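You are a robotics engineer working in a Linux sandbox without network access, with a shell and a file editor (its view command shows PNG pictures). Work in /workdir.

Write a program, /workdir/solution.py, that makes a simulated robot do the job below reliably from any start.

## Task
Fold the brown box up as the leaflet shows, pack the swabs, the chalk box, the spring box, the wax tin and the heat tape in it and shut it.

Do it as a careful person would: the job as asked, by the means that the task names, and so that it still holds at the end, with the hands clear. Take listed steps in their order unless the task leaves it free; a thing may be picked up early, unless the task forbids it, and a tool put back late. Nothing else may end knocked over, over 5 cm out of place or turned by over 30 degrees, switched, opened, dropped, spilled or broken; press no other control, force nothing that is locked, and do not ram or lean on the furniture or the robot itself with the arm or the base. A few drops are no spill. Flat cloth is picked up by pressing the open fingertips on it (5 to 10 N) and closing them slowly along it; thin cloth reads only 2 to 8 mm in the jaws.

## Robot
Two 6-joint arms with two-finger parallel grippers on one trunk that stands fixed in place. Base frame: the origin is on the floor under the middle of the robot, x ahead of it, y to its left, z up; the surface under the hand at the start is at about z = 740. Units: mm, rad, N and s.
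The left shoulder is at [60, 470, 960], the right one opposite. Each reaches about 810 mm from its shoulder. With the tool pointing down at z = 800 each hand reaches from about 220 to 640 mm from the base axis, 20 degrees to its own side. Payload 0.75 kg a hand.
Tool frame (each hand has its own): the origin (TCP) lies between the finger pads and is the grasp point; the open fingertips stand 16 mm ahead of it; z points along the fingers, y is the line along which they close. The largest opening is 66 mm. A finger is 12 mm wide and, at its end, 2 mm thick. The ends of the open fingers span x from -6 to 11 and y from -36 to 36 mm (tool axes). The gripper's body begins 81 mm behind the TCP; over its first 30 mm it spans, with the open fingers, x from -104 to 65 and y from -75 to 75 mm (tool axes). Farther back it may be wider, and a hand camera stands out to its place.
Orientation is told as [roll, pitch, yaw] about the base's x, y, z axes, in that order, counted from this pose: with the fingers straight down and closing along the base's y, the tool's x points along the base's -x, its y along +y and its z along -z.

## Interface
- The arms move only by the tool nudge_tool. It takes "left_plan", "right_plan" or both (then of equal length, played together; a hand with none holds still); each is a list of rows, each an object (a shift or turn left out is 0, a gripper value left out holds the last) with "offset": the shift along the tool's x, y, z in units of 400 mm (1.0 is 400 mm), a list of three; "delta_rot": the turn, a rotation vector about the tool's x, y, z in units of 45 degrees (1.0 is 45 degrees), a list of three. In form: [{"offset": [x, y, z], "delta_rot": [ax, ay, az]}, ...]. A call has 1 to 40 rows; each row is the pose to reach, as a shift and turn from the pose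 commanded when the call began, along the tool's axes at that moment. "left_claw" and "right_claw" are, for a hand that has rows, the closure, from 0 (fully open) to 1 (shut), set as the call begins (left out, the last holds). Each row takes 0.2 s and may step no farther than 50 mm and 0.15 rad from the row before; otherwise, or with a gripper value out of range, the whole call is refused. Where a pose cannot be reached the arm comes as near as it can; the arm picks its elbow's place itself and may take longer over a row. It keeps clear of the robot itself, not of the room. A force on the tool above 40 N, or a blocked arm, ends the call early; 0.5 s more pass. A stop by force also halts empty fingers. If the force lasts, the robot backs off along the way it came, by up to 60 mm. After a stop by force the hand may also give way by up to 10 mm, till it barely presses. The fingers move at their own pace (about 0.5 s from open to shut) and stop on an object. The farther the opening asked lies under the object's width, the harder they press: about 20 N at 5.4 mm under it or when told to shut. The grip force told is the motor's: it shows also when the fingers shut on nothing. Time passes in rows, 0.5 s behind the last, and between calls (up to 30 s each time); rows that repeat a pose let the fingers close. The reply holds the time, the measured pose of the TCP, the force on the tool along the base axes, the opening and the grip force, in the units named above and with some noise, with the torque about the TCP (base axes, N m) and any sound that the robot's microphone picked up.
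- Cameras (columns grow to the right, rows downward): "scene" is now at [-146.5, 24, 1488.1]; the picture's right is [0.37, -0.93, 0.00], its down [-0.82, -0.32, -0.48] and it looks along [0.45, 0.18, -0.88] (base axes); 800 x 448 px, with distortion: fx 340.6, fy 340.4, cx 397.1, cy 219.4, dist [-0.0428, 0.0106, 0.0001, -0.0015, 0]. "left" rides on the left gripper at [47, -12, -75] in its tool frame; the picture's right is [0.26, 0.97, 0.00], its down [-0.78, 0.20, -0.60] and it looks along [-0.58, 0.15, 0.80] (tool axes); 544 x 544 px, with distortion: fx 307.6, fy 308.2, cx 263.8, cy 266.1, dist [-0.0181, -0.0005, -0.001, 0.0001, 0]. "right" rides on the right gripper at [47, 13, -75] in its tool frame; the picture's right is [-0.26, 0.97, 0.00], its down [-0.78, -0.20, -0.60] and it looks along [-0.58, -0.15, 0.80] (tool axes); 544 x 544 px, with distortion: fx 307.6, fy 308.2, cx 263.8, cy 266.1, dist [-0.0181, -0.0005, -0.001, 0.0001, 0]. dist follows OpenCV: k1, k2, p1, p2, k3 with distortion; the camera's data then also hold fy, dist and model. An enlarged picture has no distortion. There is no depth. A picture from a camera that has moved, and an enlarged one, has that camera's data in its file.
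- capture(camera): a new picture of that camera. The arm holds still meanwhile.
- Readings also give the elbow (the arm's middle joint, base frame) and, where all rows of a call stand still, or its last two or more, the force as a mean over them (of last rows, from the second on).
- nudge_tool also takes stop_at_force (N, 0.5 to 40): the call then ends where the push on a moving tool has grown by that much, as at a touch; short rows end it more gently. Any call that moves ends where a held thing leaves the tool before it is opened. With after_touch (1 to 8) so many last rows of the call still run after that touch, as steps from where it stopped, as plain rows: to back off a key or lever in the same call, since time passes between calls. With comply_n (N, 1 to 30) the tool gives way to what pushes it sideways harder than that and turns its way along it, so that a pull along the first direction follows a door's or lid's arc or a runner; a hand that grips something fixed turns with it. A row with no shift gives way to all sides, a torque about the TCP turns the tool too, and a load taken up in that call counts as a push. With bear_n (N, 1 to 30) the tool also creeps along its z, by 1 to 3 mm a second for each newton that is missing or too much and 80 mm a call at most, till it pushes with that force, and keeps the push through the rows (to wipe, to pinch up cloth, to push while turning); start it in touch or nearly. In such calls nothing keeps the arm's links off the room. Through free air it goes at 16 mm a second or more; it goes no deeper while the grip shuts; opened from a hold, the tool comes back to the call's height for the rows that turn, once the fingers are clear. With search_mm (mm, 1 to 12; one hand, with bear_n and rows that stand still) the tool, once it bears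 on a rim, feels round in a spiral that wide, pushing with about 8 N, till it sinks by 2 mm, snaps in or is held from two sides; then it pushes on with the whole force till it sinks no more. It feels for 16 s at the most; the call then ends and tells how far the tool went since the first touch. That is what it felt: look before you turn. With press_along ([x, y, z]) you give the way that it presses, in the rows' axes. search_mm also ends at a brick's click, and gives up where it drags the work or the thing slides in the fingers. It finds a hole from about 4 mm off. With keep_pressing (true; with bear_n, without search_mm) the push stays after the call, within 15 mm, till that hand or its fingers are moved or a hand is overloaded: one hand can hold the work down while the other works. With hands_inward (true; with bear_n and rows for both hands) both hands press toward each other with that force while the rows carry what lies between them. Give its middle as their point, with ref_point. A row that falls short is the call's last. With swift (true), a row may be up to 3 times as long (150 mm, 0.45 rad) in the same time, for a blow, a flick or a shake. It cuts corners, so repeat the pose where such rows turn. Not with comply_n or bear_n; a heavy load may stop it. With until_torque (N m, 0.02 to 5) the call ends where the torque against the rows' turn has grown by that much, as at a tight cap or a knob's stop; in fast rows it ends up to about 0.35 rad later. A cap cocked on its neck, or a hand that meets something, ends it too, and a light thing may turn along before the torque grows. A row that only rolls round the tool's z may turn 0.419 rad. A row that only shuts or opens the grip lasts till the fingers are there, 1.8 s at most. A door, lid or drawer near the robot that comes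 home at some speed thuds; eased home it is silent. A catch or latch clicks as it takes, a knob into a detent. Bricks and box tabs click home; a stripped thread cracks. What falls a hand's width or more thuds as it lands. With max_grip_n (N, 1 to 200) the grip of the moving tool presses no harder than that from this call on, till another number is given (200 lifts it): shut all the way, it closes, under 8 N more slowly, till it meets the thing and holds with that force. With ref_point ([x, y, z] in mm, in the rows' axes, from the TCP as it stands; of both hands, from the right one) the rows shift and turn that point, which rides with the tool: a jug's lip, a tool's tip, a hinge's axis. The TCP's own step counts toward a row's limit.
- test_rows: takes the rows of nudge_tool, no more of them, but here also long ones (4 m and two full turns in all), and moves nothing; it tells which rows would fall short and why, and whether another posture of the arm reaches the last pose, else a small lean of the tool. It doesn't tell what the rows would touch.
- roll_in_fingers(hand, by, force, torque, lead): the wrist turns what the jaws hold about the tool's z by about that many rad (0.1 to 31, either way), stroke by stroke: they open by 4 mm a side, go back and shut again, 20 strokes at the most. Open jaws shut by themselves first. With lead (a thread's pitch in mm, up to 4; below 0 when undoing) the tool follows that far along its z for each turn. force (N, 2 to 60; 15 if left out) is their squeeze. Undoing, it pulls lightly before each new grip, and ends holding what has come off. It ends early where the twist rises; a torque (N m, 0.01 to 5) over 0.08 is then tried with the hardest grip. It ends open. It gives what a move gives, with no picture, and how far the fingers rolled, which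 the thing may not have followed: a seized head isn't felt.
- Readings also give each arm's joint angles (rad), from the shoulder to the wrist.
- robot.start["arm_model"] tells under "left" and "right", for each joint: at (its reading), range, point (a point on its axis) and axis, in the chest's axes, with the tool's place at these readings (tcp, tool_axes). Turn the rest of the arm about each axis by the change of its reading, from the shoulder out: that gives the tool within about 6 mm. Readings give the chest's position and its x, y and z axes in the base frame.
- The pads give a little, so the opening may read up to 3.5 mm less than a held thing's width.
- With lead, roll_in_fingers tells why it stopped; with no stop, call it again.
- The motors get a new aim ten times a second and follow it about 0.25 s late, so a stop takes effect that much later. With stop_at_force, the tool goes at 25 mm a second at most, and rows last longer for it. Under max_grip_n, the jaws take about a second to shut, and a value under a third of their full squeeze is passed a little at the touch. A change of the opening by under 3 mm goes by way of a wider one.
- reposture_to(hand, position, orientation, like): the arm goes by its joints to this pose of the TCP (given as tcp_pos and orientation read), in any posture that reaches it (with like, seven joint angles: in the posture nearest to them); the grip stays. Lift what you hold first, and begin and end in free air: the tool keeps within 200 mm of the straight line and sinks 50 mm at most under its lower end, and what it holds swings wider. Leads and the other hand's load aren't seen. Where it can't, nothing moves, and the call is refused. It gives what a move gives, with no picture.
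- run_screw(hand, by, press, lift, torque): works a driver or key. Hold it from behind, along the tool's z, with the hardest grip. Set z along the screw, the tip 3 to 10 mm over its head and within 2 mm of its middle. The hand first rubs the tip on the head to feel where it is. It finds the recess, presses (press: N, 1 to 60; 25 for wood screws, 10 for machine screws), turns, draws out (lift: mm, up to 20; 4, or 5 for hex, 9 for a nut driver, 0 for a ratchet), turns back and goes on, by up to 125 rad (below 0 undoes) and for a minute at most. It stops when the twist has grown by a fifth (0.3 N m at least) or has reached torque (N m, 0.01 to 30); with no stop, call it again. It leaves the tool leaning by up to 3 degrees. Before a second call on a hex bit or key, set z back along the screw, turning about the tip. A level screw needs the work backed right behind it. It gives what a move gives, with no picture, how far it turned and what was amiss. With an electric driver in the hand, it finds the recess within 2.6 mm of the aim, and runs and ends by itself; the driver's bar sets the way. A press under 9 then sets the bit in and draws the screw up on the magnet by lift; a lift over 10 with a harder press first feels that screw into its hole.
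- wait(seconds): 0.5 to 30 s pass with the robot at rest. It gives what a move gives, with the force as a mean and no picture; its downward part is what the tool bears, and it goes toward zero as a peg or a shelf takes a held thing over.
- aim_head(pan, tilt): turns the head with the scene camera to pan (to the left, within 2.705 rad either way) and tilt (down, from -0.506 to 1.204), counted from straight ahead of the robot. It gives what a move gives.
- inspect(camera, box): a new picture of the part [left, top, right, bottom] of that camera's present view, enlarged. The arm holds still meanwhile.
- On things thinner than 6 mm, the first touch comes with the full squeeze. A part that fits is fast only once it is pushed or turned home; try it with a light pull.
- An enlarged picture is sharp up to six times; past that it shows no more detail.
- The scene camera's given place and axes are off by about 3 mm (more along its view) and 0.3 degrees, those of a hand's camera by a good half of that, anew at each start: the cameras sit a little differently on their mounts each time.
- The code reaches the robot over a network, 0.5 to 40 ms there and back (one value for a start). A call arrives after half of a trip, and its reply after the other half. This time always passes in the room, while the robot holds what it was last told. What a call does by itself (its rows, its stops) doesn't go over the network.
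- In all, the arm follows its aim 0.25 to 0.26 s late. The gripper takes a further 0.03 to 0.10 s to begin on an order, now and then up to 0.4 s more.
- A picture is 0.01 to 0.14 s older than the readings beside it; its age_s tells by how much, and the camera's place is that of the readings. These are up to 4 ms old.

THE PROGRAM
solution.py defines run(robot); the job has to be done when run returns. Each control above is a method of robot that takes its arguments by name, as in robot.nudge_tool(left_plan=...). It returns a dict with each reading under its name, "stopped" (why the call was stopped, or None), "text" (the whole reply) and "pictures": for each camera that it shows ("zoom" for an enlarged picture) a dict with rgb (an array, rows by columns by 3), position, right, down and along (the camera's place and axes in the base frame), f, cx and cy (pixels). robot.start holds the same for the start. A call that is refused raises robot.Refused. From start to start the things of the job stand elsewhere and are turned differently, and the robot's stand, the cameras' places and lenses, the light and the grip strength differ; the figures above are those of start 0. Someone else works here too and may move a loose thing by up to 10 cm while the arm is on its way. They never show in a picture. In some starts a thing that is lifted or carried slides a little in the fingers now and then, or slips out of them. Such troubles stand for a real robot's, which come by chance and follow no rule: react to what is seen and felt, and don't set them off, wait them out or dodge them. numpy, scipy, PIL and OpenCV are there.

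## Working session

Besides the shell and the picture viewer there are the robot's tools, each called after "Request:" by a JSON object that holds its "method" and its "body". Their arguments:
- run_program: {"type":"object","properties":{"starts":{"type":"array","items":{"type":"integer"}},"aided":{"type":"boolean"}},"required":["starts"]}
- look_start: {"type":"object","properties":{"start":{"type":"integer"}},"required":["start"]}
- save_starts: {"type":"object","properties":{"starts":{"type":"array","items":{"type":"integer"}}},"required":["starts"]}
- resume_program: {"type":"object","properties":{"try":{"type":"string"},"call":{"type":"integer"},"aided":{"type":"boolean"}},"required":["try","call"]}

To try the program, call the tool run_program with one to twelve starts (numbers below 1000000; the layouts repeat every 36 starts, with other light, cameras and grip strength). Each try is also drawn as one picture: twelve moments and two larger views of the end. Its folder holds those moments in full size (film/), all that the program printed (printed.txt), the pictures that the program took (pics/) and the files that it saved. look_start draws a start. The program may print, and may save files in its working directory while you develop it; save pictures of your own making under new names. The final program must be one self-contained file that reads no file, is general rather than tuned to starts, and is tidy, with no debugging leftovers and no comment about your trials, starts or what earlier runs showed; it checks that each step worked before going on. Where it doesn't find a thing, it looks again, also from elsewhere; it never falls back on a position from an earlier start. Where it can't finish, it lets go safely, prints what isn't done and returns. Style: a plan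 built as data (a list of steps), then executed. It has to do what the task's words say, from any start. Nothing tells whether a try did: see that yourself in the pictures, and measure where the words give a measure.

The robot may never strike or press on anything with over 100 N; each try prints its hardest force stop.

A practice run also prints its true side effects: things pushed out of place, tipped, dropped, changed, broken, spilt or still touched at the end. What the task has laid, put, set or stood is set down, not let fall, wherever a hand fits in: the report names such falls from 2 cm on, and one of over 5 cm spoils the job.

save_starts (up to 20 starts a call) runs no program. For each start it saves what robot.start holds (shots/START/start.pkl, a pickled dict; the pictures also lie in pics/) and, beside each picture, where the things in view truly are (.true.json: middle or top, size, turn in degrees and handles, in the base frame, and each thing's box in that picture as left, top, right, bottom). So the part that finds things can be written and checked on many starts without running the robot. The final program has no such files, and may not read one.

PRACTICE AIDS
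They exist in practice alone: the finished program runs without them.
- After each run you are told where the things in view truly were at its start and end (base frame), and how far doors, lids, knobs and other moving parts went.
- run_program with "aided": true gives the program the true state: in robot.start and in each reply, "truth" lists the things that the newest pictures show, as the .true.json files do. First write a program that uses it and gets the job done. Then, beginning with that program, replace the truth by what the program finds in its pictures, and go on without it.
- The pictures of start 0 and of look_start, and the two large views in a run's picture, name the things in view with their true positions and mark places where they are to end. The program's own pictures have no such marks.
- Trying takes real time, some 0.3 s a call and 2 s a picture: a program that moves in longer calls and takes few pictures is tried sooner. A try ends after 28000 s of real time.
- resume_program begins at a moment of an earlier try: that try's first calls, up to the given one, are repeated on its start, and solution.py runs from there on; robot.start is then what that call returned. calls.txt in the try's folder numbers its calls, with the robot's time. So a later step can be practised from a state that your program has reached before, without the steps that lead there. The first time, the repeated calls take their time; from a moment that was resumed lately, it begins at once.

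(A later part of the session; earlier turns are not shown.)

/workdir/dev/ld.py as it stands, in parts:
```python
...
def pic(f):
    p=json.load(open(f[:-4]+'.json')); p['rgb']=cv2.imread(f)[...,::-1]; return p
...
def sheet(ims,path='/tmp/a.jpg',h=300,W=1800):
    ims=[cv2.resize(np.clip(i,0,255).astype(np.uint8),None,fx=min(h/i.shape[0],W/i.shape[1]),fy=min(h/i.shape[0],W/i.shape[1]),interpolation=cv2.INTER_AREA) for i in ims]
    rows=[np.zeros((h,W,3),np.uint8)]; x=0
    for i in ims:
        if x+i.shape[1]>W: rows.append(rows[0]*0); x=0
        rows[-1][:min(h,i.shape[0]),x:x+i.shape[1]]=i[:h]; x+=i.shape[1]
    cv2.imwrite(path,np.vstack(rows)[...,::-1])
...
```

Request:
{"method": "run_program", "body": {"starts": [156,157,158,159,160,161,162,163,164,165,166,167], "aided": false}}

```text
start 156: the program ran to its end; ended at 919 s after 514 calls; force stops 0; side effects: none; picture: runs/097_start156/film.png
truly, at the start (base frame, mm): brown box middle [416.0, -222.0, 741.0], turned 164.0 degrees; swabs middle [539.0, 92.0, 750.0], turned -127.0 degrees; brown box inside top [416.0, -224.0, 743.0], turned 164.0 degrees; chalk box middle [483.0, 248.0, 749.0], turned 98.0 degrees; spring box middle [318.0, 44.0, 750.0], turned 140.0 degrees; wax tin middle [321.0, 155.0, 750.0], turned -134.0 degrees; heat tape middle [419.0, 76.0, 749.0], turned -173.0 degrees; brown box right side middle [291.0, -187.0, 741.0], turned to 0.0 degrees (shut 90.0, open 0.0); brown box right front ear middle [324.0, -69.0, 741.0], turned to -0.0 degrees (shut 90.0, open 0.0); brown box right back ear middle [258.0, -302.0, 741.0], turned to 0.0 degrees (shut 90.0, open 0.0); brown box front wall middle [449.0, -106.0, 741.0], turned to -0.0 degrees (shut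 90.0, open 0.0); brown box wall top middle [457.0, -80.0, 741.0], turned to -0.0 degrees (shut 90.0, open 0.0); brown box back wall middle [383.0, -338.0, 741.0], turned to -0.0 degrees (shut 90.0, open 0.0); brown box inner wall middle [464.0, -54.0, 741.0], turned to 0.0 degrees (shut 90.0, open 0.0); brown box left side middle [542.0, -258.0, 741.0], turned to 0.0 degrees (shut 90.0, open 0.0); brown box right lid wing middle [235.0, -420.0, 741.0], turned to 0.0 degrees (shut 90.0, open 0.0)
truly, at the end (base frame, mm): brown box middle [377.0, -34.0, 741.0], turned 180.0 degrees; brown box inside top [377.0, -36.0, 743.0], turned 180.0 degrees; cross bar middle [352.0, 605.0, 749.0], turned 1.0 degrees; spacer block middle [525.0, 608.0, 751.0], turned -3.0 degrees; baby sleeve middle [371.0, 673.0, 746.0], turned -91.0 degrees; brown box back wall middle [377.0, -131.0, 766.0], turned to 90.5 degrees (shut 90.0, open 0.0)
truly, parts that move: brown box right side turns from 90 (shut) to 0 (open) degrees: 0 at the start, 0 to 152.8 on the way, 89.7 at the end; brown box right front ear turns from 90 (shut) to 0 (open) degrees: -0 at the start, -45.1 to 154.4 on the way, 89.6 at the end; brown box right back ear turns from 90 (shut) to 0 (open) degrees: 0 at the start, -45.5 to 153.9 on the way, 89.9 at the end; brown box front wall turns from 90 (shut) to 0 (open) degrees: -0 at the start, -1.7 to 90.6 on the way, 89.4 at the end; brown box wall top turns from 90 (shut) to 0 (open) degrees: -0 at the start, -0.2 to 97.8 on the way, 93.3 at the end; brown box back wall turns from 90 (shut) to 0 (open) degrees: -0 at the start, -1 to 90.5 on the way, 90.5 at the end; brown box inner wall turns from 90 (shut) to 0 (open) degrees: 0 at the start, 0 to 109.2 on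 the way, 85.8 at the end; brown box left side turns from 90 (shut) to 0 (open) degrees: 0 at the start, 0 to 149.7 on the way, 89.7 at the end
Done: the box is folded, packed and shut.

start 157: the program ran to its end; ended at 920 s after 503 calls; force stops 0; side effects: none; picture: runs/097_start157/film.png
truly, at the start (base frame, mm): brown box middle [414.0, -277.0, 741.0], turned 176.0 degrees; swabs middle [604.0, 98.0, 750.0], turned -171.0 degrees; brown box inside top [414.0, -279.0, 743.0], turned 176.0 degrees; chalk box middle [398.0, 175.0, 749.0], turned 17.0 degrees; spring box middle [578.0, -7.0, 750.0], turned 85.0 degrees; wax tin middle [380.0, 258.0, 750.0], turned -140.0 degrees; heat tape middle [413.0, 39.0, 749.0], turned -27.0 degrees; brown box front wall middle [422.0, -157.0, 741.0], turned to -0.0 degrees (shut 90.0, open 0.0); brown box wall top middle [424.0, -129.0, 741.0], turned to -0.0 degrees (shut 90.0, open 0.0); brown box inner wall middle [426.0, -103.0, 741.0], turned to 0.0 degrees (shut 90.0, open 0.0); brown box left side middle [544.0, -286.0, 741.0], turned to 0.0 degrees (shut 90.0, open 0.0); brown box left front ear middle [552.0, -164.0, 741.0], turned to -0.0 degrees (shut 90.0, open 0.0); brown box right side middle [284.0, -269.0, 741.0], turned to 0.0 degrees (shut 90.0, open 0.0); brown box right front ear middle [292.0, -146.0, 741.0], turned to -0.0 degrees (shut 90.0, open 0.0); brown box back wall middle [406.0, -398.0, 741.0], turned to -0.0 degrees (shut 90.0, open 0.0); brown box left back ear middle [536.0, -406.0, 741.0], turned to 0.0 degrees (shut 90.0, open 0.0)
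truly, at the end (base frame, mm): brown box middle [389.0, -37.0, 741.0], turned -179.0 degrees; brown box inside top [389.0, -39.0, 743.0], turned -179.0 degrees; cross bar middle [402.0, 555.0, 749.0], turned 1.0 degrees; baby sleeve middle [421.0, 623.0, 746.0], turned -91.0 degrees; spacer block middle [575.0, 558.0, 751.0], turned -3.0 degrees
truly, parts that move: brown box front wall turns from 90 (shut) to 0 (open) degrees: -0 at the start, -3 to 90.6 on the way, 89.4 at the end; brown box wall top turns from 90 (shut) to 0 (open) degrees: -0 at the start, -0.2 to 97.9 on the way, 91.1 at the end; brown box inner wall turns from 90 (shut) to 0 (open) degrees: 0 at the start, 0 to 109.5 on the way, 88.1 at the end; brown box left side turns from 90 (shut) to 0 (open) degrees: 0 at the start, 0 to 150.6 on the way, 89.4 at the end; brown box left front ear turns from 90 (shut) to 0 (open) degrees: -0 at the start, -35.4 to 149.9 on the way, 89.6 at the end; brown box right side turns from 90 (shut) to 0 (open) degrees: 0 at the start, 0 to 153.8 on the way, 89.7 at the end; brown box right front ear turns from 90 (shut) to 0 (open) degrees: -0 at the start, -48.1 to 154.2 on the way, 89.6 at the end; brown box back wall turns from 90 (shut) to 0 (open) degrees: -0 at the start, -1.2 to 30.5 on the way, 30.1 at the end
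Done: the box is folded, packed and shut.

start 158: the program ran to its end; ended at 949 s after 548 calls; force stops 0; side effects: none; picture: runs/097_start158/film.png
truly, at the start (base frame, mm): brown box middle [504.0, -298.0, 741.0], turned 177.0 degrees; swabs middle [506.0, 97.0, 750.0], turned -172.0 degrees; brown box inside top [504.0, -300.0, 743.0], turned 177.0 degrees; chalk box middle [347.0, -62.0, 749.0], turned 8.0 degrees; spring box middle [475.0, -28.0, 750.0], turned 83.0 degrees; wax tin middle [352.0, 228.0, 750.0], turned -121.0 degrees; heat tape middle [311.0, 10.0, 749.0], turned -15.0 degrees; brown box right front ear middle [381.0, -168.0, 741.0], turned to -0.0 degrees (shut 90.0, open 0.0); brown box right side middle [374.0, -290.0, 741.0], turned to 0.0 degrees (shut 90.0, open 0.0); brown box front wall middle [511.0, -177.0, 741.0], turned to -0.0 degrees (shut 90.0, open 0.0); brown box wall top middle [513.0, -150.0, 741.0], turned to -0.0 degrees (shut 90.0, open 0.0); brown box inner wall middle [514.0, -123.0, 741.0], turned to 0.0 degrees (shut 90.0, open 0.0); brown box right back ear middle [367.0, -410.0, 741.0], turned to 0.0 degrees (shut 90.0, open 0.0); brown box back wall middle [497.0, -419.0, 741.0], turned to -0.0 degrees (shut 90.0, open 0.0); brown box left front ear middle [642.0, -184.0, 741.0], turned to -0.0 degrees (shut 90.0, open 0.0); brown box left side middle [634.0, -306.0, 741.0], turned to 0.0 degrees (shut 90.0, open 0.0)
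truly, at the end (base frame, mm): brown box middle [383.0, -27.0, 741.0], turned -180.0 degrees; cross bar middle [402.0, 555.0, 749.0], turned 1.0 degrees; baby sleeve middle [421.0, 623.0, 746.0], turned -91.0 degrees; spacer block middle [575.0, 558.0, 751.0], turned -3.0 degrees
truly, parts that move: brown box right front ear turns from 90 (shut) to 0 (open) degrees: -0 at the start, -40.3 to 154.7 on the way, 89.6 at the end; brown box right side turns from 90 (shut) to 0 (open) degrees: 0 at the start, 0 to 151.6 on the way, 89.4 at the end; brown box front wall turns from 90 (shut) to 0 (open) degrees: -0 at the start, -1.7 to 90.6 on the way, 89.4 at the end; brown box wall top turns from 90 (shut) to 0 (open) degrees: -0 at the start, -0.2 to 98 on the way, 90.8 at the end; brown box inner wall turns from 90 (shut) to 0 (open) degrees: 0 at the start, 0 to 109.4 on the way, 88.3 at the end; brown box right back ear turns from 90 (shut) to 0 (open) degrees: 0 at the start, -40.7 to 153.7 on the way, 90 at the end; brown box back wall turns from 90 (shut) to 0 (open) degrees: -0 at the start, -1.1 to 90.5 on the way, 90.5 at the end; brown box left front ear turns from 90 (shut) to 0 (open) degrees: -0 at the start, -37.1 to 150.5 on the way, 89.6 at the end
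Could not press the lid shut: a move ended early: out of reach.
Done: the box is folded, packed and shut.

start 159: the program ran to its end; ended at 917 s after 512 calls; force stops 0; side effects: none; picture: runs/097_start159/film.png
truly, at the start (base frame, mm): brown box middle [414.0, -278.0, 741.0], turned 175.0 degrees; swabs middle [344.0, 200.0, 750.0], turned -60.0 degrees; brown box inside top [413.0, -280.0, 743.0], turned 175.0 degrees; chalk box middle [343.0, 98.0, 749.0], turned 29.0 degrees; spring box middle [637.0, 75.0, 750.0], turned -140.0 degrees; wax tin middle [482.0, 0.0, 750.0], turned -143.0 degrees; heat tape middle [538.0, 211.0, 749.0], turned -144.0 degrees; brown box right front ear middle [295.0, -144.0, 741.0], turned to -0.0 degrees (shut 90.0, open 0.0); brown box wall top middle [427.0, -130.0, 741.0], turned to -0.0 degrees (shut 90.0, open 0.0); brown box front wall middle [424.0, -158.0, 741.0], turned to -0.0 degrees (shut 90.0, open 0.0); brown box inner wall middle [429.0, -104.0, 741.0], turned to 0.0 degrees (shut 90.0, open 0.0); brown box right side middle [283.0, -266.0, 741.0], turned to 0.0 degrees (shut 90.0, open 0.0); brown box left front ear middle [555.0, -167.0, 741.0], turned to -0.0 degrees (shut 90.0, open 0.0); brown box left side middle [544.0, -289.0, 741.0], turned to 0.0 degrees (shut 90.0, open 0.0); brown box right back ear middle [273.0, -386.0, 741.0], turned to 0.0 degrees (shut 90.0, open 0.0); brown box back wall middle [403.0, -398.0, 741.0], turned to -0.0 degrees (shut 90.0, open 0.0)
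truly, at the end (base frame, mm): brown box middle [388.0, -40.0, 741.0], turned 179.0 degrees; brown box inside top [388.0, -42.0, 743.0], turned 179.0 degrees; cross bar middle [402.0, 555.0, 749.0], turned 1.0 degrees; baby sleeve middle [421.0, 623.0, 746.0], turned -91.0 degrees; spacer block middle [575.0, 558.0, 751.0], turned -3.0 degrees; brown box back wall middle [386.0, -136.0, 766.0], turned to 90.5 degrees (shut 90.0, open 0.0)
truly, parts that move: brown box right front ear turns from 90 (shut) to 0 (open) degrees: -0 at the start, -32 to 155.4 on the way, 89.6 at the end; brown box wall top turns from 90 (shut) to 0 (open) degrees: -0 at the start, -0.3 to 97.8 on the way, 93.4 at the end; brown box front wall turns from 90 (shut) to 0 (open) degrees: -0 at the start, -3.1 to 90.6 on the way, 89.4 at the end; brown box inner wall turns from 90 (shut) to 0 (open) degrees: 0 at the start, 0 to 108.2 on the way, 85.7 at the end; brown box right side turns from 90 (shut) to 0 (open) degrees: 0 at the start, 0 to 149.3 on the way, 89.6 at the end; brown box left front ear turns from 90 (shut) to 0 (open) degrees: -0 at the start, -35 to 151.4 on the way, 89.6 at the end; brown box left side turns from 90 (shut) to 0 (open) degrees: 0 at the start, 0 to 150.5 on the way, 89.6 at the end; brown box right back ear turns from 90 (shut) to 0 (open) degrees: 0 at the start, -32.6 to 154 on the way, 89.9 at the end
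Done: the box is folded, packed and shut.

start 160: the program ran to its end; ended at 884 s after 492 calls; force stops 0; side effects: none; picture: runs/097_start160/film.png
truly, at the start (base frame, mm): brown box middle [378.0, -195.0, 741.0], turned -174.0 degrees; swabs middle [476.0, 169.0, 750.0], turned -7.0 degrees; brown box inside top [378.0, -197.0, 743.0], turned -174.0 degrees; chalk box middle [423.0, 87.0, 749.0], turned 175.0 degrees; spring box middle [566.0, 80.0, 750.0], turned 90.0 degrees; wax tin middle [285.0, 93.0, 750.0], turned 64.0 degrees; heat tape middle [402.0, 301.0, 749.0], turned -131.0 degrees; brown box front wall middle [366.0, -75.0, 741.0], turned to -0.0 degrees (shut 90.0, open 0.0); brown box right side middle [248.0, -208.0, 741.0], turned to 0.0 degrees (shut 90.0, open 0.0); brown box wall top middle [363.0, -48.0, 741.0], turned to -0.0 degrees (shut 90.0, open 0.0); brown box right front ear middle [235.0, -86.0, 741.0], turned to -0.0 degrees (shut 90.0, open 0.0); brown box inner wall middle [360.0, -21.0, 741.0], turned to 0.0 degrees (shut 90.0, open 0.0); brown box back wall middle [390.0, -315.0, 741.0], turned to -0.0 degrees (shut 90.0, open 0.0); brown box left side middle [508.0, -182.0, 741.0], turned to 0.0 degrees (shut 90.0, open 0.0); brown box right back ear middle [260.0, -328.0, 741.0], turned to 0.0 degrees (shut 90.0, open 0.0); brown box left front ear middle [495.0, -60.0, 741.0], turned to -0.0 degrees (shut 90.0, open 0.0)
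truly, at the end (base frame, mm): brown box middle [384.0, -34.0, 741.0], turned 180.0 degrees; brown box inside top [384.0, -35.0, 743.0], turned 180.0 degrees; cross bar middle [352.0, 655.0, 749.0], turned 1.0 degrees; spacer block middle [525.0, 658.0, 751.0], turned -3.0 degrees; baby sleeve middle [371.0, 723.0, 746.0], turned -91.0 degrees; brown box back wall middle [383.0, -130.0, 766.0], turned to 90.5 degrees (shut 90.0, open 0.0)
truly, parts that move: brown box front wall turns from 90 (shut) to 0 (open) degrees: -0 at the start, -2.2 to 90.6 on the way, 89.4 at the end; brown box right side turns from 90 (shut) to 0 (open) degrees: 0 at the start, 0 to 151.8 on the way, 89.4 at the end; brown box wall top turns from 90 (shut) to 0 (open) degrees: -0 at the start, -0.2 to 97.8 on the way, 91.2 at the end; brown box right front ear turns from 90 (shut) to 0 (open) degrees: -0 at the start, -41.3 to 154.5 on the way, 89.6 at the end; brown box inner wall turns from 90 (shut) to 0 (open) degrees: 0 at the start, 0 to 109.2 on the way, 87.9 at the end; brown box back wall turns from 90 (shut) to 0 (open) degrees: -0 at the start, -1 to 90.5 on the way, 90.5 at the end; brown box left side turns from 90 (shut) to 0 (open) degrees: 0 at the start, 0 to 150.4 on the way, 89.4 at the end; brown box right back ear turns from 90 (shut) to 0 (open) degrees: 0 at the start, -41.8 to 155.3 on the way, 89.9 at the end
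Done: the box is folded, packed and shut.

start 161: the program ran to its end; ended at 896 s after 492 calls; force stops 0; side effects: none; picture: runs/097_start161/film.png
truly, at the start (base frame, mm): brown box middle [406.0, -284.0, 741.0], turned -174.0 degrees; swabs middle [464.0, 14.0, 750.0], turned -108.0 degrees; brown box inside top [406.0, -285.0, 743.0], turned -174.0 degrees; chalk box middle [369.0, 153.0, 749.0], turned 77.0 degrees; spring box middle [574.0, 78.0, 750.0], turned -166.0 degrees; wax tin middle [499.0, 157.0, 750.0], turned -74.0 degrees; heat tape middle [366.0, 42.0, 749.0], turned 151.0 degrees; brown box left side middle [536.0, -270.0, 741.0], turned to 0.0 degrees (shut 90.0, open 0.0); brown box back wall middle [419.0, -404.0, 741.0], turned to -0.0 degrees (shut 90.0, open 0.0); brown box left back ear middle [549.0, -389.0, 741.0], turned to 0.0 degrees (shut 90.0, open 0.0); brown box front wall middle [393.0, -163.0, 741.0], turned to -0.0 degrees (shut 90.0, open 0.0); brown box left front ear middle [523.0, -148.0, 741.0], turned to -0.0 degrees (shut 90.0, open 0.0); brown box wall top middle [391.0, -136.0, 741.0], turned to -0.0 degrees (shut 90.0, open 0.0); brown box right side middle [276.0, -297.0, 741.0], turned to 0.0 degrees (shut 90.0, open 0.0); brown box inner wall middle [388.0, -109.0, 741.0], turned to 0.0 degrees (shut 90.0, open 0.0); brown box right back ear middle [289.0, -417.0, 741.0], turned to 0.0 degrees (shut 90.0, open 0.0)
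truly, at the end (base frame, mm): brown box middle [385.0, -29.0, 741.0], turned 179.0 degrees; brown box inside top [385.0, -31.0, 743.0], turned 179.0 degrees; cross bar middle [402.0, 555.0, 749.0], turned 1.0 degrees; baby sleeve middle [421.0, 623.0, 746.0], turned -91.0 degrees; spacer block middle [575.0, 558.0, 751.0], turned -3.0 degrees
truly, parts that move: brown box left side turns from 90 (shut) to 0 (open) degrees: 0 at the start, 0 to 150.4 on the way, 89.4 at the end; brown box back wall turns from 90 (shut) to 0 (open) degrees: -0 at the start, -0.8 to 27.6 on the way, 26.8 at the end; brown box left back ear turns from 90 (shut) to 0 (open) degrees: 0 at the start, -35.2 to 151.1 on the way, 89.9 at the end; brown box front wall turns from 90 (shut) to 0 (open) degrees: -0 at the start, -1.7 to 90.6 on the way, 89.4 at the end; brown box left front ear turns from 90 (shut) to 0 (open) degrees: -0 at the start, -34.7 to 148.7 on the way, 89.6 at the end; brown box wall top turns from 90 (shut) to 0 (open) degrees: -0 at the start, -0.2 to 97.9 on the way, 90.9 at the end; brown box right side turns from 90 (shut) to 0 (open) degrees: 0 at the start, 0 to 151.5 on the way, 89.4 at the end; brown box inner wall turns from 90 (shut) to 0 (open) degrees: 0 at the start, 0 to 109.7 on the way, 88.3 at the end
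Done: the box is folded, packed and shut.

start 162: the program ran to its end; ended at 878 s after 497 calls; force stops 0; side effects: none; picture: runs/097_start162/film.png
truly, at the start (base frame, mm): brown box middle [368.0, -242.0, 741.0], turned 167.0 degrees; swabs middle [530.0, 123.0, 750.0], turned 1.0 degrees; brown box inside top [368.0, -243.0, 743.0], turned 167.0 degrees; chalk box middle [463.0, 199.0, 749.0], turned -63.0 degrees; spring box middle [291.0, 127.0, 750.0], turned -51.0 degrees; wax tin middle [561.0, 2.0, 750.0], turned -32.0 degrees; heat tape middle [445.0, -22.0, 749.0], turned -87.0 degrees; brown box front wall middle [396.0, -124.0, 741.0], turned to -0.0 degrees (shut 90.0, open 0.0); brown box right side middle [241.0, -212.0, 741.0], turned to 0.0 degrees (shut 90.0, open 0.0); brown box wall top middle [402.0, -97.0, 741.0], turned to -0.0 degrees (shut 90.0, open 0.0); brown box right front ear middle [269.0, -93.0, 741.0], turned to -0.0 degrees (shut 90.0, open 0.0); brown box inner wall middle [408.0, -71.0, 741.0], turned to 0.0 degrees (shut 90.0, open 0.0); brown box left side middle [496.0, -272.0, 741.0], turned to 0.0 degrees (shut 90.0, open 0.0); brown box back wall middle [341.0, -359.0, 741.0], turned to -0.0 degrees (shut 90.0, open 0.0); brown box left front ear middle [523.0, -152.0, 741.0], turned to -0.0 degrees (shut 90.0, open 0.0); brown box right back ear middle [214.0, -329.0, 741.0], turned to 0.0 degrees (shut 90.0, open 0.0)
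truly, at the end (base frame, mm): brown box middle [380.0, -34.0, 741.0], turned 179.0 degrees; brown box inside top [380.0, -35.0, 743.0], turned 179.0 degrees; cross bar middle [352.0, 605.0, 749.0], turned 1.0 degrees; spacer block middle [525.0, 608.0, 751.0], turned -3.0 degrees; baby sleeve middle [371.0, 673.0, 746.0], turned -91.0 degrees; box leaflet middle [686.0, -288.0, 873.0], turned -88.0 degrees; brown box back wall middle [379.0, -130.0, 766.0], turned to 90.5 degrees (shut 90.0, open 0.0)
truly, parts that move: brown box front wall turns from 90 (shut) to 0 (open) degrees: -0 at the start, -2.2 to 90.6 on the way, 89.4 at the end; brown box right side turns from 90 (shut) to 0 (open) degrees: 0 at the start, 0 to 155.8 on the way, 90 at the end; brown box wall top turns from 90 (shut) to 0 (open) degrees: -0 at the start, -0.2 to 97.9 on the way, 94.6 at the end; brown box right front ear turns from 90 (shut) to 0 (open) degrees: -0 at the start, -57.1 to 153.4 on the way, 89.6 at the end; brown box inner wall turns from 90 (shut) to 0 (open) degrees: 0 at the start, 0 to 109.4 on the way, 84.5 at the end; brown box left side turns from 90 (shut) to 0 (open) degrees: 0 at the start, 0 to 151 on the way, 89.8 at the end; brown box back wall turns from 90 (shut) to 0 (open) degrees: -0 at the start, -0.9 to 90.5 on the way, 90.5 at the end; brown box left front ear turns from 90 (shut) to 0 (open) degrees: -0 at the start, -36.7 to 150.7 on the way, 89.6 at the end
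Done: the box is folded, packed and shut.

start 163: the program ran to its end; ended at 890 s after 485 calls; force stops 0; side effects: none; picture: runs/097_start163/film.png
truly, at the start (base frame, mm): brown box middle [426.0, -236.0, 741.0], turned -174.0 degrees; swabs middle [351.0, 176.0, 750.0], turned 47.0 degrees; brown box inside top [427.0, -238.0, 743.0], turned -174.0 degrees; chalk box middle [576.0, 245.0, 749.0], turned 146.0 degrees; spring box middle [579.0, 54.0, 750.0], turned 82.0 degrees; wax tin middle [433.0, 281.0, 750.0], turned 83.0 degrees; heat tape middle [328.0, 60.0, 749.0], turned -132.0 degrees; brown box front wall middle [414.0, -116.0, 741.0], turned to -0.0 degrees (shut 90.0, open 0.0); brown box wall top middle [411.0, -89.0, 741.0], turned to -0.0 degrees (shut 90.0, open 0.0); brown box inner wall middle [408.0, -62.0, 741.0], turned to 0.0 degrees (shut 90.0, open 0.0); brown box right front ear middle [284.0, -128.0, 741.0], turned to -0.0 degrees (shut 90.0, open 0.0); brown box right side middle [297.0, -250.0, 741.0], turned to 0.0 degrees (shut 90.0, open 0.0); brown box left front ear middle [544.0, -101.0, 741.0], turned to -0.0 degrees (shut 90.0, open 0.0); brown box left side middle [556.0, -222.0, 741.0], turned to 0.0 degrees (shut 90.0, open 0.0); brown box back wall middle [439.0, -356.0, 741.0], turned to -0.0 degrees (shut 90.0, open 0.0); brown box right back ear middle [309.0, -369.0, 741.0], turned to 0.0 degrees (shut 90.0, open 0.0)
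truly, at the end (base frame, mm): brown box middle [377.0, -24.0, 741.0], turned -180.0 degrees; brown box inside top [377.0, -26.0, 743.0], turned -180.0 degrees; cross bar middle [402.0, 605.0, 749.0], turned 1.0 degrees; baby sleeve middle [421.0, 673.0, 746.0], turned -91.0 degrees; spacer block middle [575.0, 608.0, 751.0], turned -3.0 degrees
truly, parts that move: brown box front wall turns from 90 (shut) to 0 (open) degrees: -0 at the start, -2.6 to 90.7 on the way, 89.4 at the end; brown box wall top turns from 90 (shut) to 0 (open) degrees: -0 at the start, -0.2 to 98 on the way, 92.1 at the end; brown box inner wall turns from 90 (shut) to 0 (open) degrees: 0 at the start, 0 to 109.2 on the way, 87 at the end; brown box right front ear turns from 90 (shut) to 0 (open) degrees: -0 at the start, -40.9 to 154.4 on the way, 89.6 at the end; brown box right side turns from 90 (shut) to 0 (open) degrees: 0 at the start, 0 to 151.7 on the way, 89.6 at the end; brown box left front ear turns from 90 (shut) to 0 (open) degrees: -0 at the start, -35.9 to 150 on the way, 89.6 at the end; brown box left side turns from 90 (shut) to 0 (open) degrees: 0 at the start, 0 to 150.8 on the way, 89.5 at the end; brown box back wall turns from 90 (shut) to 0 (open) degrees: -0 at the start, -1.3 to 21.9 on the way, 21.8 at the end
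Done: the box is folded, packed and shut.

start 164: the program ran to its end; ended at 848 s after 469 calls; force stops 0; side effects: none; picture: runs/097_start164/film.png
truly, at the start (base frame, mm): brown box middle [414.0, -237.0, 741.0], turned 167.0 degrees; swabs middle [338.0, 201.0, 750.0], turned 6.0 degrees; brown box inside top [414.0, -239.0, 743.0], turned 167.0 degrees; chalk box middle [469.0, 29.0, 749.0], turned 27.0 degrees; spring box middle [564.0, 171.0, 750.0], turned 18.0 degrees; wax tin middle [447.0, 136.0, 750.0], turned 117.0 degrees; heat tape middle [434.0, 268.0, 749.0], turned 15.0 degrees; brown box right front ear middle [315.0, -88.0, 741.0], turned to -0.0 degrees (shut 90.0, open 0.0); brown box right side middle [287.0, -207.0, 741.0], turned to 0.0 degrees (shut 90.0, open 0.0); brown box front wall middle [442.0, -120.0, 741.0], turned to -0.0 degrees (shut 90.0, open 0.0); brown box wall top middle [448.0, -93.0, 741.0], turned to -0.0 degrees (shut 90.0, open 0.0); brown box inner wall middle [454.0, -67.0, 741.0], turned to 0.0 degrees (shut 90.0, open 0.0); brown box right back ear middle [259.0, -324.0, 741.0], turned to 0.0 degrees (shut 90.0, open 0.0); brown box left front ear middle [569.0, -148.0, 741.0], turned to -0.0 degrees (shut 90.0, open 0.0); brown box back wall middle [386.0, -355.0, 741.0], turned to -0.0 degrees (shut 90.0, open 0.0); brown box left side middle [541.0, -267.0, 741.0], turned to 0.0 degrees (shut 90.0, open 0.0)
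truly, at the end (base frame, mm): brown box middle [386.0, -25.0, 741.0], turned 180.0 degrees; brown box inside top [386.0, -27.0, 743.0], turned 180.0 degrees; cross bar middle [352.0, 605.0, 749.0], turned 1.0 degrees; spacer block middle [525.0, 608.0, 751.0], turned -3.0 degrees; baby sleeve middle [371.0, 673.0, 746.0], turned -91.0 degrees
truly, parts that move: brown box right front ear turns from 90 (shut) to 0 (open) degrees: -0 at the start, -56.8 to 153.8 on the way, 89.6 at the end; brown box right side turns from 90 (shut) to 0 (open) degrees: 0 at the start, 0 to 155.9 on the way, 90 at the end; brown box front wall turns from 90 (shut) to 0 (open) degrees: -0 at the start, -4.2 to 90.6 on the way, 89.4 at the end; brown box wall top turns from 90 (shut) to 0 (open) degrees: -0 at the start, -0.2 to 98 on the way, 94.6 at the end; brown box inner wall turns from 90 (shut) to 0 (open) degrees: 0 at the start, 0 to 107.4 on the way, 84.5 at the end; brown box right back ear turns from 90 (shut) to 0 (open) degrees: 0 at the start, -57.3 to 155 on the way, 90 at the end; brown box left front ear turns from 90 (shut) to 0 (open) degrees: -0 at the start, -36.7 to 149.7 on the way, 89.6 at the end; brown box back wall turns from 90 (shut) to 0 (open) degrees: -0 at the start, -1.1 to 31.2 on the way, 31.1 at the end
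Done: the box is folded, packed and shut.

start 165: the program ran to its end; ended at 962 s after 532 calls; force stops 0; side effects: none; picture: runs/097_start165/film.png
truly, at the start (base frame, mm): brown box middle [437.0, -242.0, 741.0], turned -163.0 degrees; swabs middle [556.0, 176.0, 750.0], turned 164.0 degrees; brown box inside top [437.0, -244.0, 743.0], turned -163.0 degrees; chalk box middle [450.0, 39.0, 749.0], turned -87.0 degrees; spring box middle [582.0, 45.0, 750.0], turned -154.0 degrees; wax tin middle [272.0, 111.0, 750.0], turned -15.0 degrees; heat tape middle [361.0, 213.0, 749.0], turned -137.0 degrees; brown box right front ear middle [276.0, -164.0, 741.0], turned to -0.0 degrees (shut 90.0, open 0.0); brown box inner wall middle [385.0, -75.0, 741.0], turned to 0.0 degrees (shut 90.0, open 0.0); brown box wall top middle [393.0, -101.0, 741.0], turned to -0.0 degrees (shut 90.0, open 0.0); brown box front wall middle [401.0, -127.0, 741.0], turned to -0.0 degrees (shut 90.0, open 0.0); brown box right side middle [312.0, -281.0, 741.0], turned to 0.0 degrees (shut 90.0, open 0.0); brown box left front ear middle [525.0, -87.0, 741.0], turned to -0.0 degrees (shut 90.0, open 0.0); brown box right back ear middle [348.0, -396.0, 741.0], turned to 0.0 degrees (shut 90.0, open 0.0); brown box left side middle [562.0, -203.0, 741.0], turned to 0.0 degrees (shut 90.0, open 0.0)
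truly, at the end (base frame, mm): brown box middle [377.0, -21.0, 741.0], turned -179.0 degrees; brown box inside top [377.0, -23.0, 743.0], turned -179.0 degrees; cross bar middle [352.0, 605.0, 749.0], turned 1.0 degrees; spacer block middle [525.0, 608.0, 751.0], turned -3.0 degrees; baby sleeve middle [371.0, 673.0, 746.0], turned -91.0 degrees
truly, parts that move: brown box right front ear turns from 90 (shut) to 0 (open) degrees: -0 at the start, -55 to 154.3 on the way, 89.6 at the end; brown box inner wall turns from 90 (shut) to 0 (open) degrees: 0 at the start, 0 to 109 on the way, 86.9 at the end; brown box wall top turns from 90 (shut) to 0 (open) degrees: -0 at the start, -0.2 to 97.8 on the way, 92.2 at the end; brown box front wall turns from 90 (shut) to 0 (open) degrees: -0 at the start, -2.4 to 90.6 on the way, 89.4 at the end; brown box right side turns from 90 (shut) to 0 (open) degrees: 0 at the start, 0 to 155.4 on the way, 89.9 at the end; brown box left front ear turns from 90 (shut) to 0 (open) degrees: -0 at the start, -32 to 150.9 on the way, 89.6 at the end; brown box right back ear turns from 90 (shut) to 0 (open) degrees: 0 at the start, -55.4 to 154.7 on the way, 89.8 at the end; brown box left side turns from 90 (shut) to 0 (open) degrees: 0 at the start, 0 to 149.6 on the way, 89.4 at the end
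Could not fold in the far wing: the far wing springs back too far.
Done: the box is folded, packed and shut.

start 166: the program ran to its end; ended at 295 s after 180 calls; force stops 1, the hardest at 40 N; side effects: none; picture: runs/097_start166/film.png
truly, at the start (base frame, mm): brown box middle [547.0, -291.0, 741.0], turned -176.0 degrees; swabs middle [359.0, -3.0, 750.0], turned -63.0 degrees; brown box inside top [547.0, -293.0, 743.0], turned -176.0 degrees; chalk box middle [537.0, 206.0, 749.0], turned -123.0 degrees; spring box middle [558.0, -19.0, 750.0], turned -86.0 degrees; wax tin middle [419.0, 100.0, 750.0], turned 165.0 degrees; heat tape middle [644.0, 157.0, 749.0], turned 32.0 degrees; brown box right front ear middle [409.0, -177.0, 741.0], turned to -0.0 degrees (shut 90.0, open 0.0); brown box right side middle [416.0, -299.0, 741.0], turned to 0.0 degrees (shut 90.0, open 0.0); brown box front wall middle [539.0, -171.0, 741.0], turned to -0.0 degrees (shut 90.0, open 0.0); brown box wall top middle [538.0, -143.0, 741.0], turned to -0.0 degrees (shut 90.0, open 0.0); brown box inner wall middle [536.0, -117.0, 741.0], turned to 0.0 degrees (shut 90.0, open 0.0); brown box right back ear middle [424.0, -419.0, 741.0], turned to 0.0 degrees (shut 90.0, open 0.0); brown box back wall middle [554.0, -412.0, 741.0], turned to -0.0 degrees (shut 90.0, open 0.0); brown box left front ear middle [669.0, -161.0, 741.0], turned to -0.0 degrees (shut 90.0, open 0.0); brown box left side middle [677.0, -283.0, 741.0], turned to 0.0 degrees (shut 90.0, open 0.0)
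truly, at the end (base frame, mm): brown box middle [411.0, -217.0, 741.0], turned -172.0 degrees; swabs middle [371.0, 166.0, 750.0], turned -43.0 degrees; brown box inside top [412.0, -219.0, 743.0], turned -172.0 degrees; chalk box middle [537.0, 206.0, 749.0], turned -123.0 degrees; spring box middle [448.0, 271.0, 750.0], turned -26.0 degrees; wax tin middle [359.0, 268.0, 750.0], turned -173.0 degrees; heat tape middle [644.0, 157.0, 749.0], turned 32.0 degrees; brown box right lid wing middle [324.0, -471.0, 742.0], turned to 0.0 degrees (shut 90.0, open 0.0); brown box lid middle [444.0, -451.0, 742.0], turned to -0.0 degrees (shut 90.0, open 0.0); cross bar middle [452.0, 555.0, 749.0], turned 1.0 degrees; brown box lid flap middle [459.0, -561.0, 742.0], turned to 0.0 degrees (shut 90.0, open 0.0); brown box back wall middle [428.0, -337.0, 742.0], turned to 0.0 degrees (shut 90.0, open 0.0); brown box right back ear middle [299.0, -354.0, 742.0], turned to 0.2 degrees (shut 90.0, open 0.0); baby sleeve middle [471.0, 623.0, 746.0], turned -91.0 degrees; brown box left lid wing middle [564.0, -438.0, 742.0], turned to 0.0 degrees (shut 90.0, open 0.0); brown box left back ear middle [557.0, -318.0, 743.0], turned to 0.3 degrees (shut 90.0, open 0.0)
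truly, parts that move: brown box right front ear turns from 90 (shut) to 0 (open) degrees: -0 at the start, -0 to -0 on the way, -0 at the end; brown box right side turns from 90 (shut) to 0 (open) degrees: 0 at the start, 0 to 0.2 on the way, 0.2 at the end; brown box front wall turns from 90 (shut) to 0 (open) degrees: -0 at the start, -0 to 0.2 on the way, 0.2 at the end; brown box wall top turns from 90 (shut) to 0 (open) degrees: -0 at the start, -0 to -0 on the way, 0 at the end; brown box inner wall turns from 90 (shut) to 0 (open) degrees: 0 at the start, 0 to 0 on the way, 0 at the end; brown box right back ear turns from 90 (shut) to 0 (open) degrees: 0 at the start, 0 to 0.2 on the way, 0.2 at the end; brown box back wall turns from 90 (shut) to 0 (open) degrees: -0 at the start, -0 to 0.1 on the way, 0 at the end; brown box left front ear turns from 90 (shut) to 0 (open) degrees: -0 at the start, -0 to -0 on the way, 0 at the end
Could not fold up the far side: a move ended early: stopped in row 9 (right hand): the force on the tool passed its limit at 40 N (the readings are from after the stop); the commanded pose is now the measured one.
Could not fold up the far side: the far side is not between the jaws.
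Could not fold up the far side: the far side is not between the jaws.
Could not fold up the far side: the far side is not between the jaws.
Could not fold up the far side: the far side is not between the jaws.
Not done: fold up the far side; fold up the near side; square the near side; fold in the near back ear; fold in the near front ear; square the far side; fold in the far back ear; fold in the far front ear; fold up the front wall; roll it over; press its tabs into the slots; fold up the back wall; fold in the far wing; fold in the near wing; fold in the flap; crease the flap; let go of the front wall; pack the swabs; pack the chalk box; pack the spring box; pack the wax tin; pack the heat tape; swing the lid over with its wings inside; press the lid shut; take the hands away.

start 167: the program ran to its end; ended at 943 s after 523 calls; force stops 0; side effects: none; picture: runs/097_start167/film.png
truly, at the start (base frame, mm): brown box middle [437.0, -215.0, 741.0], turned -172.0 degrees; swabs middle [480.0, 182.0, 750.0], turned 115.0 degrees; brown box inside top [438.0, -217.0, 743.0], turned -172.0 degrees; chalk box middle [384.0, 276.0, 749.0], turned -116.0 degrees; spring box middle [562.0, 44.0, 750.0], turned -142.0 degrees; wax tin middle [440.0, 73.0, 750.0], turned 112.0 degrees; heat tape middle [288.0, 33.0, 749.0], turned 78.0 degrees; brown box right front ear middle [290.0, -113.0, 741.0], turned to -0.0 degrees (shut 90.0, open 0.0); brown box front wall middle [420.0, -96.0, 741.0], turned to -0.0 degrees (shut 90.0, open 0.0); brown box right side middle [308.0, -234.0, 741.0], turned to 0.0 degrees (shut 90.0, open 0.0); brown box wall top middle [416.0, -69.0, 741.0], turned to -0.0 degrees (shut 90.0, open 0.0); brown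 box inner wall middle [412.0, -42.0, 741.0], turned to 0.0 degrees (shut 90.0, open 0.0); brown box right back ear middle [326.0, -353.0, 741.0], turned to 0.0 degrees (shut 90.0, open 0.0); brown box left front ear middle [549.0, -75.0, 741.0], turned to -0.0 degrees (shut 90.0, open 0.0); brown box back wall middle [455.0, -335.0, 741.0], turned to -0.0 degrees (shut 90.0, open 0.0); brown box left side middle [567.0, -196.0, 741.0], turned to 0.0 degrees (shut 90.0, open 0.0)
truly, at the end (base frame, mm): brown box middle [386.0, -31.0, 741.0], turned 180.0 degrees; cross bar middle [352.0, 605.0, 749.0], turned 1.0 degrees; spacer block middle [525.0, 608.0, 751.0], turned -3.0 degrees; baby sleeve middle [371.0, 673.0, 746.0], turned -91.0 degrees
truly, parts that move: brown box right front ear turns from 90 (shut) to 0 (open) degrees: -0 at the start, -57.8 to 155.5 on the way, 89.6 at the end; brown box front wall turns from 90 (shut) to 0 (open) degrees: -0 at the start, -1.6 to 90.7 on the way, 89.4 at the end; brown box right side turns from 90 (shut) to 0 (open) degrees: 0 at the start, 0 to 156.3 on the way, 90 at the end; brown box wall top turns from 90 (shut) to 0 (open) degrees: -0 at the start, -0.3 to 98 on the way, 91.5 at the end; brown box inner wall turns from 90 (shut) to 0 (open) degrees: 0 at the start, 0 to 108.9 on the way, 87.7 at the end; brown box right back ear turns from 90 (shut) to 0 (open) degrees: 0 at the start, -58.2 to 154.8 on the way, 90.1 at the end; brown box left front ear turns from 90 (shut) to 0 (open) degrees: -0 at the start, -34 to 155.1 on the way, 89.6 at the end; brown box back wall turns from 90 (shut) to 0 (open) degrees: -0 at the start, -0.6 to 90.5 on the way, 90.5 at the end
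Could not press the lid shut: a move ended early: out of reach.
Done: the box is folded, packed and shut.
```

```bash
cd /workdir/dev && cat > t26.py <<'E'
from ld import *
fs=[f for f in sorted(glob.glob('/workdir/runs/097_start166/pics/*.png')) if 'scene' not in f][-23:-11]
fs+=sorted(glob.glob('/workdir/runs/097_start158/pics/*.png'))[-5:]+sorted(glob.glob('/workdir/runs/097_start167/pics/*.png'))[-5:]
ims=[]
for f in fs:
    im=np.ascontiguousarray(pic(f)['rgb']); cv2.putText(im,f.split('/')[-1][:3],(10,40),0,1.3,(255,0,0),3); ims.append(im)
sheet(ims,h=260)
E
python t26.py; cd ..; for s in 158 167; do tail -42 runs/097_start$s/calls.txt | awk '{printf "%s:%s:%s ", $1,$2,substr($4,1,3)}'; echo; done; awk '$1>=95 && $1<=135 {printf "%s:%s:%s ", $1,$2,substr($4,1,3)}' runs/097_start166/calls.txt; grep -h -A1 "out of reach" runs/0[6-9]*/log.txt | cut -c1-150 | head
```

```text
507:852.8:nud 508:854.7:nud 509:855.6:nud 510:857.7:nud 511:857.8:cap 512:861.6:nud 513:861.6:ins 514:861.7:cap 515:864.4:nud 516:865.9:nud 517:866.8:nud 518:867.8:nud 519:872.1:nud 520:874.7:nud 521:879.5:nud 522:884.2:nud 523:886.9:nud 524:889.4:nud 525:892.4:nud 526:894.1:nud 527:902.6:wai 528:904.9:nud 529:907.5:nud 530:908.7:nud 531:911.0:nud 532:912.2:nud 533:914.5:nud 534:915.2:rep 535:919.2:nud 536:919.9:rep 537:923.9:nud 538:923.9:ins 539:929.2:nud 540:929.2:ins 541:929.3:cap 542:932.3:nud 543:934.0:nud 544:942.5:wai 545:944.9:nud 546:948.8:nud 547:948.8:ins 548:948.9:cap 
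482:847.4:nud 483:849.3:nud 484:850.4:nud 485:852.5:nud 486:852.5:cap 487:856.4:nud 488:856.4:ins 489:856.5:cap 490:859.1:nud 491:860.0:nud 492:861.5:nud 493:862.5:nud 494:866.6:nud 495:869.2:nud 496:874.1:nud 497:878.9:nud 498:881.5:nud 499:883.8:nud 500:886.9:nud 501:888.6:nud 502:897.1:wai 503:899.5:nud 504:902.2:nud 505:903.3:nud 506:905.7:nud 507:906.8:nud 508:909.1:nud 509:909.9:rep 510:913.7:nud 511:914.5:rep 512:918.4:nud 513:918.4:ins 514:923.2:nud 515:923.2:ins 516:923.3:cap 517:926.5:nud 518:928.2:nud 519:936.7:wai 520:939.2:nud 521:942.9:nud 522:942.9:ins 523:943.0:cap 
95:156.6:nud 96:158.5:nud 97:160.9:nud 98:163.1:nud 99:164.6:nud 100:166.9:nud 101:167.0:ins 102:170.6:nud 103:170.6:ins 104:170.6:cap 105:173.6:nud 106:175.1:nud 107:176.1:nud 108:180.0:nud 109:181.8:nud 110:181.8:ins 111:181.9:cap 112:185.7:nud 113:185.7:ins 114:185.8:cap 115:187.9:nud 116:189.7:nud 117:191.2:nud 118:192.3:nud 119:194.6:nud 120:196.2:nud 121:198.6:nud 122:199.7:nud 123:202.1:nud 124:202.8:rep 125:204.3:nud 126:205.9:nud 127:206.6:rep 128:210.4:nud 129:210.4:ins 130:214.3:nud 131:214.3:ins 132:214.4:cap 133:216.7:nud 134:218.1:nud 135:219.2:nud !! 335 None ['right hand out of reach, approached as far as the arm can: row 3 (row 3: the arm would meet the other arm; short by 8.0 mm and 0.0 rad)'
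335 570 lift_off+1 r e [0. 0. 0.] z76.5 w 0.0 F [ 0  0 -7] B389,-43,741,0 t0 
Could not press its tabs into the slots: a move ended early: out of reach.
336 571 draw_back+4 r e [-0.7 -0.1 -0.2] z76.3 w 0.0 F [-2 -5 -2] B389,-43,741,0 t0 
!! 337 None ['right hand out of reach, approached as far as the arm can: row 2 (row 2: the arm would meet the other arm; short by 13.0 mm and 0.0 rad)
337 572 draw_back+8 r e [0. 0. 0.] z80.0 w 0.0 F [ 3  7 -6] B389,-43,741,0 t0 
!! 338 None ['left hand out of reach, approached as far as the arm can: row 1 (row 1: the arm would meet the other arm; short by 14.0 mm and 0.035 rad
338 573 draw_back+4 l e [0. 0. 0.] z11.5 w 65.9 F [-6  9  1] B389,-43,741,0 t0 
--
!! 578 None ["right hand out of reach, approached as far as the arm can: row 18 (row 18: the arm would meet the robot's body; short by 6.0 mm and 0.03
```

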